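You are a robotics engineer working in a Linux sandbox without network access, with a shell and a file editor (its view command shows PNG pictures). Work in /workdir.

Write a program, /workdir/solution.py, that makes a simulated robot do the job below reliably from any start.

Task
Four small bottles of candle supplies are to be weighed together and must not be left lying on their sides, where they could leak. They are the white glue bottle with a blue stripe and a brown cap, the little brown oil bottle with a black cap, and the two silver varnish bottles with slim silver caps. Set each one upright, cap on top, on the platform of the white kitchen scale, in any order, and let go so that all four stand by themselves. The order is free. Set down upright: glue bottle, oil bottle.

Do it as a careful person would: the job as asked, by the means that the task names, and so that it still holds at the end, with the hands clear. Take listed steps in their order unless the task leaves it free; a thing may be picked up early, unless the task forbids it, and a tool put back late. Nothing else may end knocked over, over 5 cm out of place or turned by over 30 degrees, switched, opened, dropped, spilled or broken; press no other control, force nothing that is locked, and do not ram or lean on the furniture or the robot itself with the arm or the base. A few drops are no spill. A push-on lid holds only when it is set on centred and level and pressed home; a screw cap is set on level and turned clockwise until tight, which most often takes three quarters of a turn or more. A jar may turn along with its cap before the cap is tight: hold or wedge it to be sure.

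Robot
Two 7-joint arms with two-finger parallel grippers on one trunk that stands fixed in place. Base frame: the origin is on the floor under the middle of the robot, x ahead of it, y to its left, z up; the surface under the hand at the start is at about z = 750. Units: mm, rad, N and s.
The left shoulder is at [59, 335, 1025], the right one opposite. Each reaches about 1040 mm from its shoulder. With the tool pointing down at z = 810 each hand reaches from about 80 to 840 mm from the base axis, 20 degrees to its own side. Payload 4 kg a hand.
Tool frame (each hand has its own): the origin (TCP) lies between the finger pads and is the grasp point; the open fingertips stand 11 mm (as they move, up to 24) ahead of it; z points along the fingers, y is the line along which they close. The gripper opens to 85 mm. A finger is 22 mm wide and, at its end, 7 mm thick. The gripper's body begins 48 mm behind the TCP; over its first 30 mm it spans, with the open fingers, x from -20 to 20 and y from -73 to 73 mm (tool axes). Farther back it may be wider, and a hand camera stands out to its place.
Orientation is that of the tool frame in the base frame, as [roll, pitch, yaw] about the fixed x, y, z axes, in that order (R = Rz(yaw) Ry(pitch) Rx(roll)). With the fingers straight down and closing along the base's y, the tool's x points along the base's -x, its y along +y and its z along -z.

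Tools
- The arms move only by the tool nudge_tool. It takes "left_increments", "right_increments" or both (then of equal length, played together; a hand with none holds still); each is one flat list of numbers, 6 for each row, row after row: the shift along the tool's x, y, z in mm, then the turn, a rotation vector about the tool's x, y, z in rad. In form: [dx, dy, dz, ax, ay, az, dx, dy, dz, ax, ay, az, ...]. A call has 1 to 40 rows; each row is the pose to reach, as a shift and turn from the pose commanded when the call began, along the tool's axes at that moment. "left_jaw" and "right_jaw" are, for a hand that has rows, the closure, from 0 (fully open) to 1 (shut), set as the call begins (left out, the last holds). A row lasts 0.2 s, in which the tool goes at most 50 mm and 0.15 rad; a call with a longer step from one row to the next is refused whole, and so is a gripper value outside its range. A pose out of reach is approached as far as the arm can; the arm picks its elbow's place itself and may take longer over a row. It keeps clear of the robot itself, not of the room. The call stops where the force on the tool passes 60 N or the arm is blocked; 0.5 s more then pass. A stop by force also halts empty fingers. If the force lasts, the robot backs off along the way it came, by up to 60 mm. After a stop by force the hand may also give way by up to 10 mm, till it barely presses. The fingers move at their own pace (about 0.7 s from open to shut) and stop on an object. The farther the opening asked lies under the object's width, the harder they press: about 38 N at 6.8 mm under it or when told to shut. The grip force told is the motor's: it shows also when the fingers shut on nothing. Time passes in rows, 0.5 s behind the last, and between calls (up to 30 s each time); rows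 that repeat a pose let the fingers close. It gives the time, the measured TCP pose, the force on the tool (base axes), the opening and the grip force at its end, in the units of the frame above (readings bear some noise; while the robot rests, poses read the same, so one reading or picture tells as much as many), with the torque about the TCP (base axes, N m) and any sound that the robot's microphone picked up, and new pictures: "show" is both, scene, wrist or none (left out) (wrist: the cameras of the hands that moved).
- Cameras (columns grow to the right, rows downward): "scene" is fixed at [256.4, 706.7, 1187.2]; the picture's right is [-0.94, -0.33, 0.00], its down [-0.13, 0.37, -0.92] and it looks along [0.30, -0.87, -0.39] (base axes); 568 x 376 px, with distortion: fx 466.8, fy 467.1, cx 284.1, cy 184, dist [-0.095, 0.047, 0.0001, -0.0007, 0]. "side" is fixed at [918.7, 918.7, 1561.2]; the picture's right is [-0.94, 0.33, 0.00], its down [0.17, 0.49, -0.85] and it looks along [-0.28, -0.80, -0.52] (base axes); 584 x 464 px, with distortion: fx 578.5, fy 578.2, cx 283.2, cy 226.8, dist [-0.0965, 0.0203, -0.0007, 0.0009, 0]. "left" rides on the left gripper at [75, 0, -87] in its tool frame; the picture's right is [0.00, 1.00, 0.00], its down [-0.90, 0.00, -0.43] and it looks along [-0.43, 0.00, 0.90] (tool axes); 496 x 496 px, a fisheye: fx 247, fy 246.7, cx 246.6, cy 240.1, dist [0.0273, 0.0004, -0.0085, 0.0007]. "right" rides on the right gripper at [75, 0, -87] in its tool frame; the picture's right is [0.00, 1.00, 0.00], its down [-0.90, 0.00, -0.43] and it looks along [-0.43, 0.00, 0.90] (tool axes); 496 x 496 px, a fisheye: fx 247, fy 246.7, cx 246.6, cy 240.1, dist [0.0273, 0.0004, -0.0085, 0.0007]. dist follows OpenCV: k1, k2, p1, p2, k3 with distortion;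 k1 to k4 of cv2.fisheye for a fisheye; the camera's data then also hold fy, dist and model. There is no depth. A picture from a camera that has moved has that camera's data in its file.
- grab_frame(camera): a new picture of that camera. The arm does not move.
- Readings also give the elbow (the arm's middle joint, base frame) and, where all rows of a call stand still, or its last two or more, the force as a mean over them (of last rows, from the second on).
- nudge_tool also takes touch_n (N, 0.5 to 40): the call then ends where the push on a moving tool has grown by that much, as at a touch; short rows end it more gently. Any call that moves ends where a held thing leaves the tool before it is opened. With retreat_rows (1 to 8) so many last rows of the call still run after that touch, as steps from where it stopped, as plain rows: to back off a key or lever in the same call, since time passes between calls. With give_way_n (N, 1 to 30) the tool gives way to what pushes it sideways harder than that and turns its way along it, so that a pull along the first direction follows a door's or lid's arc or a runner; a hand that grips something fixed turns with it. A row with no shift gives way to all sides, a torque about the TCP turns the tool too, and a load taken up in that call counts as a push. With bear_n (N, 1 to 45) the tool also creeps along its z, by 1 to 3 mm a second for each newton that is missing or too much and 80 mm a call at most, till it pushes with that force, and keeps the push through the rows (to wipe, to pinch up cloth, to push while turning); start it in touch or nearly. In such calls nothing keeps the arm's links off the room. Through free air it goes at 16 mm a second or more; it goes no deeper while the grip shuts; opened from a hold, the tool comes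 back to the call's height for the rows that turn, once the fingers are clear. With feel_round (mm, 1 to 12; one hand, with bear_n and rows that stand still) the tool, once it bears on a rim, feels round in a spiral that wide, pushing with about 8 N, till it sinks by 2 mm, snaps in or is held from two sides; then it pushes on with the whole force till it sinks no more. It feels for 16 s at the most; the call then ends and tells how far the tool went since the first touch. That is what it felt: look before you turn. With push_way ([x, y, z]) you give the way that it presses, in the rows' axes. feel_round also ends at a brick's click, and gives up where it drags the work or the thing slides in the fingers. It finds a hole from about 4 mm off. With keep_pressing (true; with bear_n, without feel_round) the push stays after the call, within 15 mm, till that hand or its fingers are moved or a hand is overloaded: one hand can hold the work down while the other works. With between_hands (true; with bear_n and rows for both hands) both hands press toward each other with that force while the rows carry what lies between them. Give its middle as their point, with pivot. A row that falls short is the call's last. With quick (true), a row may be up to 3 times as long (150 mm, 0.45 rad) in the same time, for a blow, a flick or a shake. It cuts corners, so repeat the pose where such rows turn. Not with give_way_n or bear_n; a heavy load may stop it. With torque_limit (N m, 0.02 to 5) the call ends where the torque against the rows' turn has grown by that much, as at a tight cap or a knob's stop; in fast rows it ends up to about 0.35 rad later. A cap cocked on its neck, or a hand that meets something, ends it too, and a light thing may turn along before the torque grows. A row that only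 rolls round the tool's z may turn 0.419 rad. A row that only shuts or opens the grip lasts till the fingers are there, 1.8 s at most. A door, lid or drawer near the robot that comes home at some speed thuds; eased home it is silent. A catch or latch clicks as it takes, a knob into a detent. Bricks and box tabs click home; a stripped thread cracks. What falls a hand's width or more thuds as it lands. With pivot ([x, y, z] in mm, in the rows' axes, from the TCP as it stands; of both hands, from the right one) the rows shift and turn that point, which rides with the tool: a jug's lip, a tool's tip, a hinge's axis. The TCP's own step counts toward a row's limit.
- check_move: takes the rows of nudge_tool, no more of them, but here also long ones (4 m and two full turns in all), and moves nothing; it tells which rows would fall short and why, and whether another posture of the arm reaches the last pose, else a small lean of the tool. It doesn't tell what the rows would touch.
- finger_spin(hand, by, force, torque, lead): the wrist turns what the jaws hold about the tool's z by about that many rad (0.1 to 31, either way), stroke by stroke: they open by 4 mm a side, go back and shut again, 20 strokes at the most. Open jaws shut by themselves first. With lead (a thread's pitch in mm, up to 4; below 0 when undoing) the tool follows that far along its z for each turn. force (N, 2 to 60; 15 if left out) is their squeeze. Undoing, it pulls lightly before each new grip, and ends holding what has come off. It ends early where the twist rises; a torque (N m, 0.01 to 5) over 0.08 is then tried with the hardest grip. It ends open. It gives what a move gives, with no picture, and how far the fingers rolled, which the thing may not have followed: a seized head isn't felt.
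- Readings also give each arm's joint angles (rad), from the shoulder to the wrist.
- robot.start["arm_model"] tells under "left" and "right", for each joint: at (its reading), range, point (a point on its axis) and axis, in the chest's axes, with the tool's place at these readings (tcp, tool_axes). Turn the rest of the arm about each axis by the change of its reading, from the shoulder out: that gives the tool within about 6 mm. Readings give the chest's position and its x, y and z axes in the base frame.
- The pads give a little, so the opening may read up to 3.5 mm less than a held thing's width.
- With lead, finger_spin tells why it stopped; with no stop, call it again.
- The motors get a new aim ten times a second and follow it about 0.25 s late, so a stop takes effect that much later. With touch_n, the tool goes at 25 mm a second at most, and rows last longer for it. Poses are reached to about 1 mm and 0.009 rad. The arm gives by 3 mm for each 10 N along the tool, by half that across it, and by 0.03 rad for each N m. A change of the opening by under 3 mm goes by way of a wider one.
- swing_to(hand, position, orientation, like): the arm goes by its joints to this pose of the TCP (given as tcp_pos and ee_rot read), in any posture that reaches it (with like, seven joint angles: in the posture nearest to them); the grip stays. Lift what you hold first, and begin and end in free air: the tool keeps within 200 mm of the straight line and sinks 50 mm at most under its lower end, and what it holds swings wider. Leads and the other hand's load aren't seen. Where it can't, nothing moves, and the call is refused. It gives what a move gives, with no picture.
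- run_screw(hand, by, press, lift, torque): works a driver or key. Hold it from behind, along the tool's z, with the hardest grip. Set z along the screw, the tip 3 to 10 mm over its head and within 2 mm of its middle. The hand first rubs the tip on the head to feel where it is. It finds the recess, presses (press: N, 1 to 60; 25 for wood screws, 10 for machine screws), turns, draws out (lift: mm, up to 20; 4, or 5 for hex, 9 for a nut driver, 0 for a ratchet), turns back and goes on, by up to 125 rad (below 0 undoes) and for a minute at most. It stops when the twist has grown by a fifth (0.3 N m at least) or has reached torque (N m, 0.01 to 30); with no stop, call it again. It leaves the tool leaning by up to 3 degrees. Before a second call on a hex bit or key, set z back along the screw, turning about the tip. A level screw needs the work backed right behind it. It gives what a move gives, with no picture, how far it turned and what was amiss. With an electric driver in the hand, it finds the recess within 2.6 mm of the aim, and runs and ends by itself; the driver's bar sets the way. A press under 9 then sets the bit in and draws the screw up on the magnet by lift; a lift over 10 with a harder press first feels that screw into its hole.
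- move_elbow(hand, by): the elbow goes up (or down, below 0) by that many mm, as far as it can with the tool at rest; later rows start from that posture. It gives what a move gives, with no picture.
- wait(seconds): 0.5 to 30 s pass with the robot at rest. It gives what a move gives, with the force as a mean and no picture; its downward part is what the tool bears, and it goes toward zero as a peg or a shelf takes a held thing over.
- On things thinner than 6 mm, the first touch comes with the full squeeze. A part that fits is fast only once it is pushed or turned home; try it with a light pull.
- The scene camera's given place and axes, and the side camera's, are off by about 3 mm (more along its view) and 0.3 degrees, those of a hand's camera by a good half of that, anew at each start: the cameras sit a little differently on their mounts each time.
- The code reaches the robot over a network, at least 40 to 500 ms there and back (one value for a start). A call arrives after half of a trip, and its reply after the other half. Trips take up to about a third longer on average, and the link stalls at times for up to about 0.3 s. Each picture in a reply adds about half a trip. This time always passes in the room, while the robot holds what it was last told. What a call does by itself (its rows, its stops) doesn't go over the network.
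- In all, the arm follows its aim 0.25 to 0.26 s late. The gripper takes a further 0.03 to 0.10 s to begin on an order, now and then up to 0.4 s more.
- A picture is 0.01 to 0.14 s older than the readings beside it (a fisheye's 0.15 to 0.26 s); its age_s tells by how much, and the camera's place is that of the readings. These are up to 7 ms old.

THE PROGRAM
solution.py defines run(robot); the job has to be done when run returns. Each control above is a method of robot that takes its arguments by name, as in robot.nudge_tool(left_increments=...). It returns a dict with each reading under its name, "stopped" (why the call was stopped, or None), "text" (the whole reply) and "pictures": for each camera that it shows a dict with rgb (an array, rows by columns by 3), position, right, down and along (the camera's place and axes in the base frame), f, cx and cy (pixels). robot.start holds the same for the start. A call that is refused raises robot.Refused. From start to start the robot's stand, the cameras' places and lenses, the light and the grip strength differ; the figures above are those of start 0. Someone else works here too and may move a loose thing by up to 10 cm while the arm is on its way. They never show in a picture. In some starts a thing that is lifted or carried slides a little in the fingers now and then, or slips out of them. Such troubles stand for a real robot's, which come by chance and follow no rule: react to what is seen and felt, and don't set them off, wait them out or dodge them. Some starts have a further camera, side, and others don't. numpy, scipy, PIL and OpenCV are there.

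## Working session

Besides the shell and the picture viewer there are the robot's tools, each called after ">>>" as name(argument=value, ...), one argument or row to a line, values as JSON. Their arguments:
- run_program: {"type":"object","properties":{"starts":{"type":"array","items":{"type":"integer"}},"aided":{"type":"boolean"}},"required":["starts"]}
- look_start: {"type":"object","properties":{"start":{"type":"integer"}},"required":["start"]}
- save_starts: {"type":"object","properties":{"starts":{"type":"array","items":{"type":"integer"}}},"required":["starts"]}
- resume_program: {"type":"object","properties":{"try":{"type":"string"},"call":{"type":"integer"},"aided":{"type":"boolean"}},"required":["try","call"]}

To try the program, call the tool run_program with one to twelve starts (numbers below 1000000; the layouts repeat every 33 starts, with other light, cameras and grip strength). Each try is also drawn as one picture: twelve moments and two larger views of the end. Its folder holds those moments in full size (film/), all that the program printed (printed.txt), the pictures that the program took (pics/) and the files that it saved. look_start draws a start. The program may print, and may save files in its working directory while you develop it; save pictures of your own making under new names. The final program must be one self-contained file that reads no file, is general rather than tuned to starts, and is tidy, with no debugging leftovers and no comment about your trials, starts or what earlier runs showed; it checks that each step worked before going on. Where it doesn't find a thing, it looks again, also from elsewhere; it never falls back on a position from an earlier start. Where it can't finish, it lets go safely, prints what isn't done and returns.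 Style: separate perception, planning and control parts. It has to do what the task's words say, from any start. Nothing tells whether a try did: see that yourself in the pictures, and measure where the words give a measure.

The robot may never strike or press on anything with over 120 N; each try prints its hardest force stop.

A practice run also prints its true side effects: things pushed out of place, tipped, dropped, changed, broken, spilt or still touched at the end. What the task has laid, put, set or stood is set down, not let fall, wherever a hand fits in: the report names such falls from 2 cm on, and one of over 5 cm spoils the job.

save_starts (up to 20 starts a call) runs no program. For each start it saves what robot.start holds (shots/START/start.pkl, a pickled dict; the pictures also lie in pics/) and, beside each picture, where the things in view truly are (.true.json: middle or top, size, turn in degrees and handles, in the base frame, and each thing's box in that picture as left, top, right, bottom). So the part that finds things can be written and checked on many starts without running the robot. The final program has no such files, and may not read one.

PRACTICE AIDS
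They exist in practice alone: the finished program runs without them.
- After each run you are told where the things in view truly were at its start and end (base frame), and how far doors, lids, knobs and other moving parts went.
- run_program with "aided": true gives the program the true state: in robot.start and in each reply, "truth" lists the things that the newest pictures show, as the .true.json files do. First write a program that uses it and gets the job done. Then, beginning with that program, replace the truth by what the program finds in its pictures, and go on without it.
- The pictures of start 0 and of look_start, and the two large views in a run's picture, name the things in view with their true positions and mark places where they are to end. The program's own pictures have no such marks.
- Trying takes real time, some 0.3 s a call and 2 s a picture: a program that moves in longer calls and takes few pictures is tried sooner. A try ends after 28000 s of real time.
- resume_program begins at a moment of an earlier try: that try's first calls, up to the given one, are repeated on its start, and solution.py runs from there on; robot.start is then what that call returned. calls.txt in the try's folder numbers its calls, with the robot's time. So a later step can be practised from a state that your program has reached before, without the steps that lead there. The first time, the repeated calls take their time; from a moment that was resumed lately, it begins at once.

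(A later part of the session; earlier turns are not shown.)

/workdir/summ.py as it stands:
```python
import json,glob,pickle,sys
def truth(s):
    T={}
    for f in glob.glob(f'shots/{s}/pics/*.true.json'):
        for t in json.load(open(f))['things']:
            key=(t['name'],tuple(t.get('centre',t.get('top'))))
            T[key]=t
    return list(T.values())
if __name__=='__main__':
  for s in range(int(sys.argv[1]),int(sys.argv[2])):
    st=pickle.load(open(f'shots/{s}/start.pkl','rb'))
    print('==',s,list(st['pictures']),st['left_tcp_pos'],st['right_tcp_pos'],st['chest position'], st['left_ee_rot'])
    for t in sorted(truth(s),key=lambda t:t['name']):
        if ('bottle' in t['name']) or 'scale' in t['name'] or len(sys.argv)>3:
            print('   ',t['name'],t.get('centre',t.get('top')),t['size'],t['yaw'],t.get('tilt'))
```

```bash
cd /workdir; sed -i "s/t\['size'\],t\['yaw'\]/t.get('size'),t.get('yaw')/" summ.py; python3 summ.py 0 40 | grep -v " cap " 
```

```text
== 0 ['scene', 'right', 'left', 'side'] [474.5, 264.5, 1083.5] [352.3, -132.4, 1164.7] [-0.2, 0.1, 1024.8] [3.141, 0.0, -3.141]
    base coat bottle [498.0, -108.0, 765.0] [31.0, 31.0, 41.0] -14.0 88
    kitchen scale pan [793.0, 25.0, 768.0] [146.0, 140.0] -90.0 None
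    rose oil bottle [500.0, 42.0, 762.0] [24.0, 24.0, 50.0] 11.0 92
    top coat bottle [500.0, 211.0, 765.0] [31.0, 31.0, 41.0] -90.0 88
    wick glue bottle [554.0, -273.0, 766.0] [33.0, 33.0, 43.0] -135.0 90
== 1 ['scene', 'right', 'left', 'side'] [431.1, 160.0, 1116.0] [432.1, -156.8, 1130.1] [-0.0, -0.0, 1024.7] [-3.142, 0.0, 3.141]
    base coat bottle [548.0, -158.0, 765.0] [31.0, 31.0, 41.0] -14.0 88
    kitchen scale pan [843.0, -25.0, 768.0] [146.0, 140.0] -90.0 None
    rose oil bottle [550.0, -9.0, 762.0] [24.0, 24.0, 50.0] 11.0 92
    top coat bottle [550.0, 161.0, 765.0] [31.0, 31.0, 41.0] -90.0 88
    wick glue bottle [604.0, -323.0, 766.0] [33.0, 33.0, 43.0] -135.0 90
== 2 ['scene', 'right', 'left', 'side'] [414.6, 198.7, 1115.7] [426.1, -173.1, 1121.4] [-0.1, 0.2, 1024.6] [3.141, 0.0, 3.141]
    base coat bottle [548.0, -108.0, 765.0] [31.0, 31.0, 41.0] -14.0 88
    kitchen scale pan [843.0, 25.0, 768.0] [146.0, 140.0] -90.0 None
    rose oil bottle [550.0, 41.0, 762.0] [24.0, 24.0, 50.0] 11.0 92
    top coat bottle [550.0, 211.0, 765.0] [31.0, 31.0, 41.0] -90.0 88
    wick glue bottle [604.0, -273.0, 766.0] [33.0, 33.0, 43.0] -135.0 90
== 3 ['scene', 'right', 'left', 'side'] [419.6, 188.6, 1103.1] [439.5, -135.1, 1057.4] [0.1, -0.1, 1024.7] [-3.14, 0.002, -3.142]
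    base coat bottle [498.0, -108.0, 765.0] [31.0, 31.0, 41.0] -14.0 88
    kitchen scale pan [793.0, 25.0, 768.0] [146.0, 140.0] -90.0 None
    kitchen scale tare button [689.0, -30.0, 769.0] None None None
    rose oil bottle [500.0, 42.0, 762.0] [24.0, 24.0, 50.0] 11.0 92
    top coat bottle [500.0, 211.0, 765.0] [31.0, 31.0, 41.0] -90.0 88
    wick glue bottle [554.0, -273.0, 766.0] [33.0, 33.0, 43.0] -135.0 90
== 4 ['scene', 'right', 'left', 'side'] [359.7, 110.3, 1162.8] [431.1, -160.2, 1063.9] [0.1, -0.1, 1024.9] [-3.141, 0.0, 3.141]
    base coat bottle [548.0, -158.0, 765.0] [31.0, 31.0, 41.0] -14.0 88
    kitchen scale pan [843.0, -25.0, 768.0] [146.0, 140.0] -90.0 None
    kitchen scale tare button [739.0, -80.0, 769.0] None None None
    rose oil bottle [550.0, -9.0, 762.0] [24.0, 24.0, 50.0] 11.0 92
    top coat bottle [550.0, 161.0, 765.0] [31.0, 31.0, 41.0] -90.0 88
    wick glue bottle [604.0, -323.0, 766.0] [33.0, 33.0, 43.0] -135.0 90
== 5 ['scene', 'right', 'left', 'side'] [424.5, 176.8, 1093.8] [418.9, -189.0, 1143.7] [-0.1, -0.2, 1024.6] [3.141, 0.0, 3.141]
    base coat bottle [548.0, -108.0, 765.0] [31.0, 31.0, 41.0] -14.0 88
    kitchen scale pan [843.0, 25.0, 768.0] [146.0, 140.0] -90.0 None
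    rose oil bottle [550.0, 41.0, 762.0] [24.0, 24.0, 50.0] 11.0 92
    top coat bottle [550.0, 211.0, 765.0] [31.0, 31.0, 41.0] -90.0 88
    wick glue bottle [604.0, -273.0, 766.0] [33.0, 33.0, 43.0] -135.0 90
== 6 ['scene', 'right', 'left', 'side'] [432.4, 156.4, 1080.4] [356.3, -120.6, 1161.9] [-0.1, 0.1, 1025.0] [-3.14, 0.002, 3.141]
    base coat bottle [498.0, -108.0, 765.0] [31.0, 31.0, 41.0] -14.0 88
    kitchen scale pan [793.0, 25.0, 768.0] [146.0, 140.0] -90.0 None
    kitchen scale tare button [689.0, -30.0, 769.0] None None None
    rose oil bottle [500.0, 42.0, 762.0] [24.0, 24.0, 50.0] 11.0 92
    top coat bottle [500.0, 211.0, 765.0] [31.0, 31.0, 41.0] -90.0 88
    wick glue bottle [554.0, -273.0, 766.0] [33.0, 33.0, 43.0] -135.0 90
== 7 ['scene', 'right', 'left', 'side'] [432.8, 155.2, 1102.6] [427.9, -168.7, 1085.7] [0.1, 0.0, 1024.8] [-3.141, 0.0, -3.142]
    base coat bottle [548.0, -158.0, 765.0] [31.0, 31.0, 41.0] -14.0 88
    kitchen scale pan [843.0, -25.0, 768.0] [146.0, 140.0] -90.0 None
    rose oil bottle [550.0, -9.0, 762.0] [24.0, 24.0, 50.0] 11.0 92
    top coat bottle [550.0, 161.0, 765.0] [31.0, 31.0, 41.0] -90.0 88
    wick glue bottle [604.0, -323.0, 766.0] [33.0, 33.0, 43.0] -135.0 90
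== 8 ['scene', 'right', 'left', 'side'] [471.7, 269.8, 1073.4] [432.2, -156.9, 1073.7] [0.0, 0.1, 1024.6] [3.141, 0.0, 3.142]
    base coat bottle [548.0, -108.0, 765.0] [31.0, 31.0, 41.0] -14.0 88
    kitchen scale pan [843.0, 25.0, 768.0] [146.0, 140.0] -90.0 None
    rose oil bottle [550.0, 41.0, 762.0] [24.0, 24.0, 50.0] 11.0 92
    top coat bottle [550.0, 211.0, 765.0] [31.0, 31.0, 41.0] -90.0 88
    wick glue bottle [604.0, -273.0, 766.0] [33.0, 33.0, 43.0] -135.0 90
== 9 ['scene', 'right', 'left', 'side'] [481.3, 252.6, 1057.9] [438.2, -139.0, 1139.2] [0.1, 0.1, 1024.8] [-3.141, 0.0, -3.142]
    base coat bottle [498.0, -108.0, 765.0] [31.0, 31.0, 41.0] -14.0 88
    kitchen scale pan [793.0, 25.0, 768.0] [146.0, 140.0] -90.0 None
    rose oil bottle [500.0, 42.0, 762.0] [24.0, 24.0, 50.0] 11.0 92
    top coat bottle [500.0, 211.0, 765.0] [31.0, 31.0, 41.0] -90.0 88
    wick glue bottle [554.0, -273.0, 766.0] [33.0, 33.0, 43.0] -135.0 90
== 10 ['scene', 'right', 'left', 'side'] [437.7, 140.8, 1090.9] [424.6, -176.1, 1122.4] [0.2, 0.1, 1024.9] [-3.141, 0.0, 3.141]
    base coat bottle [548.0, -158.0, 765.0] [31.0, 31.0, 41.0] -14.0 88
    kitchen scale pan [843.0, -25.0, 768.0] [146.0, 140.0] -90.0 None
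    rose oil bottle [550.0, -8.0, 762.0] [24.0, 24.0, 50.0] 11.0 92
    top coat bottle [550.0, 161.0, 765.0] [31.0, 31.0, 41.0] -90.0 88
    wick glue bottle [604.0, -323.0, 766.0] [33.0, 33.0, 43.0] -135.0 90
== 11 ['scene', 'right', 'left', 'side'] [405.9, 215.5, 1130.2] [426.4, -172.3, 1153.7] [0.1, -0.2, 1024.9] [3.141, 0.0, -3.141]
    base coat bottle [548.0, -108.0, 765.0] [31.0, 31.0, 41.0] -14.0 88
    kitchen scale pan [843.0, 25.0, 768.0] [146.0, 140.0] -90.0 None
    rose oil bottle [550.0, 41.0, 762.0] [24.0, 24.0, 50.0] 11.0 92
    top coat bottle [550.0, 211.0, 765.0] [31.0, 31.0, 41.0] -90.0 88
    wick glue bottle [604.0, -273.0, 766.0] [33.0, 33.0, 43.0] -135.0 90
== 12 ['scene', 'right', 'left', 'side'] [411.4, 205.7, 1119.5] [411.3, -205.7, 1157.2] [0.1, -0.1, 1024.8] [-3.141, 0.0, -3.142]
    base coat bottle [498.0, -108.0, 765.0] [31.0, 31.0, 41.0] -14.0 88
    kitchen scale pan [793.0, 25.0, 768.0] [146.0, 140.0] -90.0 None
    rose oil bottle [500.0, 42.0, 762.0] [24.0, 24.0, 50.0] 11.0 92
    top coat bottle [500.0, 211.0, 765.0] [31.0, 31.0, 41.0] -90.0 88
    wick glue bottle [554.0, -273.0, 766.0] [33.0, 33.0, 43.0] -135.0 90
== 13 ['scene', 'right', 'left', 'side'] [431.6, 158.2, 1115.9] [395.6, -234.6, 1146.5] [0.0, -0.0, 1024.7] [-3.142, 0.0, 3.141]
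    base coat bottle [548.0, -158.0, 765.0] [31.0, 31.0, 41.0] -14.0 88
    kitchen scale pan [843.0, -25.0, 768.0] [146.0, 140.0] -90.0 None
    rose oil bottle [550.0, -9.0, 762.0] [24.0, 24.0, 50.0] 11.0 92
    top coat bottle [550.0, 161.0, 765.0] [31.0, 31.0, 41.0] -90.0 88
    wick glue bottle [604.0, -323.0, 766.0] [33.0, 33.0, 43.0] -135.0 90
== 14 ['scene', 'right', 'left', 'side'] [344.3, 151.6, 1161.8] [435.7, -146.8, 1099.8] [0.0, -0.2, 1024.5] [-3.141, 0.0, 3.142]
    base coat bottle [548.0, -108.0, 765.0] [31.0, 31.0, 41.0] -14.0 88
    kitchen scale pan [843.0, 25.0, 768.0] [146.0, 140.0] -90.0 None
    rose oil bottle [550.0, 41.0, 762.0] [24.0, 24.0, 50.0] 11.0 92
    top coat bottle [550.0, 211.0, 765.0] [31.0, 31.0, 41.0] -90.0 88
    wick glue bottle [604.0, -273.0, 766.0] [33.0, 33.0, 43.0] -135.0 90
== 15 ['scene', 'right', 'left', 'side'] [353.6, 128.2, 1159.9] [428.2, -167.7, 1068.3] [0.0, 0.0, 1024.6] [-3.142, 0.0, -3.142]
    base coat bottle [498.0, -108.0, 765.0] [31.0, 31.0, 41.0] -14.0 88
    kitchen scale pan [793.0, 25.0, 768.0] [146.0, 140.0] -90.0 None
    kitchen scale tare button [689.0, -30.0, 769.0] None None None
    rose oil bottle [500.0, 42.0, 762.0] [24.0, 24.0, 50.0] 11.0 92
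    top coat bottle [500.0, 211.0, 765.0] [31.0, 31.0, 41.0] -90.0 88
    wick glue bottle [554.0, -273.0, 766.0] [33.0, 33.0, 43.0] -135.0 90
== 16 ['scene', 'right', 'left', 'side'] [422.5, 181.7, 1068.4] [473.8, -266.4, 1064.8] [0.1, -0.1, 1024.8] [-3.142, 0.0, -3.141]
    base coat bottle [548.0, -158.0, 765.0] [31.0, 31.0, 41.0] -14.0 88
    kitchen scale pan [843.0, -25.0, 768.0] [146.0, 140.0] -90.0 None
    kitchen scale tare button [739.0, -80.0, 769.0] None None None
    rose oil bottle [550.0, -9.0, 762.0] [24.0, 24.0, 50.0] 11.0 92
    top coat bottle [550.0, 161.0, 765.0] [31.0, 31.0, 41.0] -90.0 88
    wick glue bottle [604.0, -323.0, 766.0] [33.0, 33.0, 43.0] -135.0 90
== 17 ['scene', 'right', 'left', 'side'] [403.7, 220.2, 1126.9] [420.4, -185.8, 1121.1] [0.1, -0.0, 1024.8] [-3.141, 0.0, -3.141]
    base coat bottle [548.0, -108.0, 765.0] [31.0, 31.0, 41.0] -14.0 88
    kitchen scale pan [843.0, 25.0, 768.0] [146.0, 140.0] -90.0 None
    rose oil bottle [550.0, 41.0, 762.0] [24.0, 24.0, 50.0] 11.0 92
    top coat bottle [550.0, 211.0, 765.0] [31.0, 31.0, 41.0] -90.0 88
    wick glue bottle [604.0, -273.0, 766.0] [33.0, 33.0, 43.0] -135.0 90
== 18 ['scene', 'right', 'left', 'side'] [362.9, 100.1, 1146.7] [407.7, -213.3, 1118.2] [-0.1, -0.2, 1024.7] [3.142, 0.0, -3.141]
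    base coat bottle [548.0, -158.0, 765.0] [31.0, 31.0, 41.0] -14.0 88
    kitchen scale pan [843.0, -25.0, 768.0] [146.0, 140.0] -90.0 None
    rose oil bottle [550.0, -9.0, 762.0] [24.0, 24.0, 50.0] 11.0 92
    top coat bottle [550.0, 161.0, 765.0] [31.0, 31.0, 41.0] -90.0 88
    wick glue bottle [604.0, -323.0, 766.0] [33.0, 33.0, 43.0] -135.0 90
== 19 ['scene', 'right', 'left', 'side'] [434.8, 149.2, 1062.7] [413.1, -202.7, 1122.6] [0.0, 0.1, 1024.8] [-3.142, 0.0, 3.141]
    base coat bottle [548.0, -108.0, 765.0] [31.0, 31.0, 41.0] -14.0 88
    kitchen scale pan [843.0, 25.0, 768.0] [146.0, 140.0] -90.0 None
    rose oil bottle [550.0, 42.0, 762.0] [24.0, 24.0, 50.0] 11.0 92
    top coat bottle [550.0, 211.0, 765.0] [31.0, 31.0, 41.0] -90.0 88
    wick glue bottle [604.0, -273.0, 766.0] [33.0, 33.0, 43.0] -135.0 90
== 20 ['scene', 'right', 'left', 'side'] [407.3, 213.1, 1100.2] [431.4, -158.6, 1082.3] [-0.1, -0.0, 1024.9] [-3.142, 0.0, 3.141]
    base coat bottle [548.0, -108.0, 765.0] [31.0, 31.0, 41.0] -14.0 88
    kitchen scale pan [843.0, 25.0, 768.0] [146.0, 140.0] -90.0 None
    rose oil bottle [550.0, 42.0, 762.0] [24.0, 24.0, 50.0] 11.0 92
    top coat bottle [550.0, 211.0, 765.0] [31.0, 31.0, 41.0] -90.0 88
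    wick glue bottle [604.0, -273.0, 766.0] [33.0, 33.0, 43.0] -135.0 90
== 21 ['scene', 'right', 'left', 'side'] [480.3, 254.5, 1071.4] [434.5, -150.7, 1078.4] [0.0, -0.2, 1024.8] [3.141, 0.0, 3.141]
    base coat bottle [548.0, -108.0, 765.0] [31.0, 31.0, 41.0] -14.0 88
    kitchen scale pan [843.0, 25.0, 768.0] [146.0, 140.0] -90.0 None
    rose oil bottle [550.0, 41.0, 762.0] [24.0, 24.0, 50.0] 11.0 92
    top coat bottle [550.0, 211.0, 765.0] [31.0, 31.0, 41.0] -90.0 88
    wick glue bottle [604.0, -273.0, 766.0] [33.0, 33.0, 43.0] -135.0 90
== 22 ['scene', 'right', 'left', 'side'] [428.0, 168.2, 1149.4] [434.4, -150.7, 1085.6] [0.0, -0.0, 1024.9] [3.141, 0.0, 3.141]
    base coat bottle [548.0, -108.0, 765.0] [31.0, 31.0, 41.0] -14.0 88
    kitchen scale pan [843.0, 25.0, 768.0] [146.0, 140.0] -90.0 None
    rose oil bottle [550.0, 41.0, 762.0] [24.0, 24.0, 50.0] 11.0 92
    top coat bottle [550.0, 211.0, 765.0] [31.0, 31.0, 41.0] -90.0 88
    wick glue bottle [604.0, -273.0, 766.0] [33.0, 33.0, 43.0] -135.0 90
== 23 ['scene', 'right', 'left', 'side'] [425.4, 174.6, 1070.8] [427.4, -169.7, 1085.0] [0.0, 0.1, 1024.9] [3.141, 0.0, -3.141]
    base coat bottle [548.0, -108.0, 765.0] [31.0, 31.0, 41.0] -14.0 88
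    kitchen scale pan [843.0, 25.0, 768.0] [146.0, 140.0] -90.0 None
    rose oil bottle [550.0, 41.0, 762.0] [24.0, 24.0, 50.0] 11.0 92
    top coat bottle [550.0, 211.0, 765.0] [31.0, 31.0, 41.0] -90.0 88
    wick glue bottle [604.0, -273.0, 766.0] [33.0, 33.0, 43.0] -135.0 90
== 24 ['scene', 'right', 'left', 'side'] [424.3, 177.1, 1066.4] [435.8, -146.7, 1067.7] [0.0, 0.1, 1025.0] [3.141, 0.0, -3.142]
    base coat bottle [548.0, -108.0, 765.0] [31.0, 31.0, 41.0] -14.0 88
    kitchen scale pan [843.0, 25.0, 768.0] [146.0, 140.0] -90.0 None
    kitchen scale tare button [739.0, -30.0, 769.0] None None None
    rose oil bottle [550.0, 41.0, 762.0] [24.0, 24.0, 50.0] 11.0 92
    top coat bottle [550.0, 211.0, 765.0] [31.0, 31.0, 41.0] -90.0 88
    wick glue bottle [604.0, -273.0, 766.0] [33.0, 33.0, 43.0] -135.0 90
== 25 ['scene', 'right', 'left', 'side'] [416.4, 195.1, 1075.9] [417.2, -193.3, 1127.5] [0.1, 0.1, 1024.8] [3.141, 0.0, 3.142]
    base coat bottle [548.0, -108.0, 765.0] [31.0, 31.0, 41.0] -14.0 88
    kitchen scale pan [843.0, 25.0, 768.0] [146.0, 140.0] -90.0 None
    rose oil bottle [550.0, 41.0, 762.0] [24.0, 24.0, 50.0] 11.0 92
    top coat bottle [550.0, 211.0, 765.0] [31.0, 31.0, 41.0] -90.0 88
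    wick glue bottle [604.0, -273.0, 766.0] [33.0, 33.0, 43.0] -135.0 90
== 26 ['scene', 'right', 'left', 'side'] [421.0, 185.0, 1125.5] [425.3, -174.7, 1092.3] [0.1, 0.1, 1024.8] [-3.141, 0.0, 3.141]
    base coat bottle [548.0, -108.0, 765.0] [31.0, 31.0, 41.0] -14.0 88
    kitchen scale pan [843.0, 25.0, 768.0] [146.0, 140.0] -90.0 None
    rose oil bottle [550.0, 41.0, 762.0] [24.0, 24.0, 50.0] 11.0 92
    top coat bottle [550.0, 211.0, 765.0] [31.0, 31.0, 41.0] -90.0 88
    wick glue bottle [604.0, -273.0, 766.0] [33.0, 33.0, 43.0] -135.0 90
== 27 ['scene', 'right', 'left', 'side'] [420.8, 185.7, 1125.0] [442.3, -124.9, 1094.8] [-0.2, 0.0, 1024.8] [3.142, 0.0, -3.141]
    base coat bottle [548.0, -108.0, 765.0] [31.0, 31.0, 41.0] -14.0 88
    kitchen scale pan [843.0, 25.0, 768.0] [146.0, 140.0] -90.0 None
    rose oil bottle [550.0, 41.0, 762.0] [24.0, 24.0, 50.0] 11.0 92
    top coat bottle [550.0, 211.0, 765.0] [31.0, 31.0, 41.0] -90.0 88
    wick glue bottle [604.0, -273.0, 766.0] [33.0, 33.0, 43.0] -135.0 90
== 28 ['scene', 'right', 'left', 'side'] [432.8, 155.6, 1123.8] [440.2, -132.3, 1071.2] [0.1, -0.1, 1024.7] [-3.141, 0.002, 3.141]
    base coat bottle [548.0, -108.0, 765.0] [31.0, 31.0, 41.0] -14.0 88
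    kitchen scale pan [843.0, 25.0, 768.0] [146.0, 140.0] -90.0 None
    kitchen scale tare button [739.0, -30.0, 769.0] None None None
    rose oil bottle [550.0, 42.0, 762.0] [24.0, 24.0, 50.0] 11.0 92
    top coat bottle [550.0, 211.0, 765.0] [31.0, 31.0, 41.0] -90.0 88
    wick glue bottle [604.0, -273.0, 766.0] [33.0, 33.0, 43.0] -135.0 90
== 29 ['scene', 'right', 'left', 'side'] [432.4, 156.2, 1064.2] [428.0, -167.8, 1122.8] [0.1, 0.0, 1024.8] [-3.141, 0.0, 3.141]
    base coat bottle [548.0, -108.0, 765.0] [31.0, 31.0, 41.0] -14.0 88
    kitchen scale pan [843.0, 25.0, 768.0] [146.0, 140.0] -90.0 None
    rose oil bottle [550.0, 41.0, 762.0] [24.0, 24.0, 50.0] 11.0 92
    top coat bottle [550.0, 211.0, 765.0] [31.0, 31.0, 41.0] -90.0 88
    wick glue bottle [604.0, -273.0, 766.0] [33.0, 33.0, 43.0] -135.0 90
== 30 ['scene', 'right', 'left', 'side'] [434.0, 151.8, 1090.2] [424.1, -178.4, 1150.6] [-0.1, -0.1, 1024.8] [3.141, 0.0, 3.142]
    base coat bottle [548.0, -108.0, 765.0] [31.0, 31.0, 41.0] -14.0 88
    kitchen scale pan [843.0, 25.0, 768.0] [146.0, 140.0] -90.0 None
    rose oil bottle [550.0, 41.0, 762.0] [24.0, 24.0, 50.0] 11.0 92
    top coat bottle [550.0, 211.0, 765.0] [31.0, 31.0, 41.0] -90.0 88
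    wick glue bottle [604.0, -273.0, 766.0] [33.0, 33.0, 43.0] -135.0 90
== 31 ['scene', 'right', 'left', 'side'] [475.5, 263.1, 1057.7] [424.1, -177.3, 1061.0] [0.1, -0.1, 1024.9] [-3.138, 0.0, 3.141]
    base coat bottle [548.0, -108.0, 765.0] [31.0, 31.0, 41.0] -14.0 88
    kitchen scale pan [843.0, 25.0, 768.0] [146.0, 140.0] -90.0 None
    rose oil bottle [550.0, 41.0, 762.0] [24.0, 24.0, 50.0] 11.0 92
    top coat bottle [550.0, 211.0, 765.0] [31.0, 31.0, 41.0] -90.0 88
    wick glue bottle [604.0, -273.0, 766.0] [33.0, 33.0, 43.0] -135.0 90
== 32 ['scene', 'right', 'left', 'side'] [414.7, 198.6, 1076.7] [428.1, -167.7, 1107.4] [0.1, -0.1, 1024.7] [-3.141, 0.0, 3.142]
    base coat bottle [548.0, -108.0, 765.0] [31.0, 31.0, 41.0] -14.0 88
    kitchen scale pan [843.0, 25.0, 768.0] [146.0, 140.0] -90.0 None
    rose oil bottle [550.0, 42.0, 762.0] [24.0, 24.0, 50.0] 11.0 92
    top coat bottle [550.0, 211.0, 765.0] [31.0, 31.0, 41.0] -90.0 88
    wick glue bottle [604.0, -273.0, 766.0] [33.0, 33.0, 43.0] -135.0 90
== 33 ['scene', 'right', 'left', 'side'] [407.3, 214.0, 1103.3] [418.2, -191.2, 1092.0] [-0.0, -0.0, 1024.8] [-3.142, 0.002, 3.142]
    base coat bottle [498.0, -108.0, 765.0] [31.0, 31.0, 41.0] -14.0 88
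    kitchen scale pan [793.0, 25.0, 768.0] [146.0, 140.0] -90.0 None
    rose oil bottle [500.0, 42.0, 762.0] [24.0, 24.0, 50.0] 11.0 92
    top coat bottle [500.0, 211.0, 765.0] [31.0, 31.0, 41.0] -90.0 88
    wick glue bottle [554.0, -273.0, 766.0] [33.0, 33.0, 43.0] -135.0 90
== 34 ['scene', 'right', 'left', 'side'] [431.1, 159.8, 1140.7] [467.6, -276.8, 1080.8] [0.1, 0.0, 1024.8] [-3.141, 0.0, 3.141]
    base coat bottle [548.0, -158.0, 765.0] [31.0, 31.0, 41.0] -14.0 88
    kitchen scale pan [843.0, -25.0, 768.0] [146.0, 140.0] -90.0 None
    rose oil bottle [550.0, -9.0, 762.0] [24.0, 24.0, 50.0] 11.0 92
    top coat bottle [550.0, 161.0, 765.0] [31.0, 31.0, 41.0] -90.0 88
    wick glue bottle [604.0, -323.0, 766.0] [33.0, 33.0, 43.0] -135.0 90
== 35 ['scene', 'right', 'left', 'side'] [427.5, 169.4, 1123.0] [487.9, -239.7, 1062.9] [0.1, -0.1, 1024.7] [-3.14, 0.002, 3.14]
    base coat bottle [548.0, -108.0, 765.0] [31.0, 31.0, 41.0] -14.0 88
    kitchen scale pan [843.0, 25.0, 768.0] [146.0, 140.0] -90.0 None
    kitchen scale tare button [739.0, -30.0, 769.0] None None None
    rose oil bottle [550.0, 41.0, 762.0] [24.0, 24.0, 50.0] 11.0 92
    top coat bottle [550.0, 211.0, 765.0] [31.0, 31.0, 41.0] -90.0 88
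    wick glue bottle [604.0, -273.0, 766.0] [33.0, 33.0, 43.0] -135.0 90
== 36 ['scene', 'right', 'left', 'side'] [477.6, 259.3, 1063.4] [428.9, -165.9, 1138.4] [-0.1, 0.1, 1024.9] [-3.141, 0.0, 3.142]
    base coat bottle [498.0, -108.0, 765.0] [31.0, 31.0, 41.0] -14.0 88
    kitchen scale pan [793.0, 25.0, 768.0] [146.0, 140.0] -90.0 None
    rose oil bottle [500.0, 42.0, 762.0] [24.0, 24.0, 50.0] 11.0 92
    top coat bottle [500.0, 211.0, 765.0] [31.0, 31.0, 41.0] -90.0 88
    wick glue bottle [554.0, -273.0, 766.0] [33.0, 33.0, 43.0] -135.0 90
== 37 ['scene', 'right', 'left', 'side'] [443.4, 122.3, 1094.7] [423.9, -177.9, 1156.1] [0.1, -0.1, 1024.6] [-3.142, 0.0, -3.141]
    base coat bottle [548.0, -158.0, 765.0] [31.0, 31.0, 41.0] -14.0 88
    kitchen scale pan [843.0, -25.0, 768.0] [146.0, 140.0] -90.0 None
    rose oil bottle [550.0, -9.0, 762.0] [24.0, 24.0, 50.0] 11.0 92
    top coat bottle [550.0, 161.0, 765.0] [31.0, 31.0, 41.0] -90.0 88
    wick glue bottle [604.0, -323.0, 766.0] [33.0, 33.0, 43.0] -135.0 90
== 38 ['scene', 'right', 'left', 'side'] [427.4, 169.3, 1106.3] [421.3, -184.3, 1100.6] [0.0, -0.0, 1024.7] [-3.142, 0.0, 3.142]
    base coat bottle [548.0, -108.0, 765.0] [31.0, 31.0, 41.0] -14.0 88
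    kitchen scale pan [843.0, 25.0, 768.0] [146.0, 140.0] -90.0 None
    rose oil bottle [550.0, 41.0, 762.0] [24.0, 24.0, 50.0] 11.0 92
    top coat bottle [550.0, 211.0, 765.0] [31.0, 31.0, 41.0] -90.0 88
    wick glue bottle [604.0, -273.0, 766.0] [33.0, 33.0, 43.0] -135.0 90
== 39 ['scene', 'right', 'left', 'side'] [429.6, 163.8, 1084.5] [438.9, -138.0, 1102.4] [0.0, 0.0, 1024.8] [3.141, 0.0, -3.141]
    base coat bottle [498.0, -108.0, 765.0] [31.0, 31.0, 41.0] -14.0 88
    kitchen scale pan [793.0, 25.0, 768.0] [146.0, 140.0] -90.0 None
    kitchen scale tare button [689.0, -30.0, 769.0] None None None
    rose oil bottle [500.0, 42.0, 762.0] [24.0, 24.0, 50.0] 11.0 92
    top coat bottle [500.0, 211.0, 765.0] [31.0, 31.0, 41.0] -90.0 88
    wick glue bottle [554.0, -273.0, 766.0] [33.0, 33.0, 43.0] -135.0 90
```

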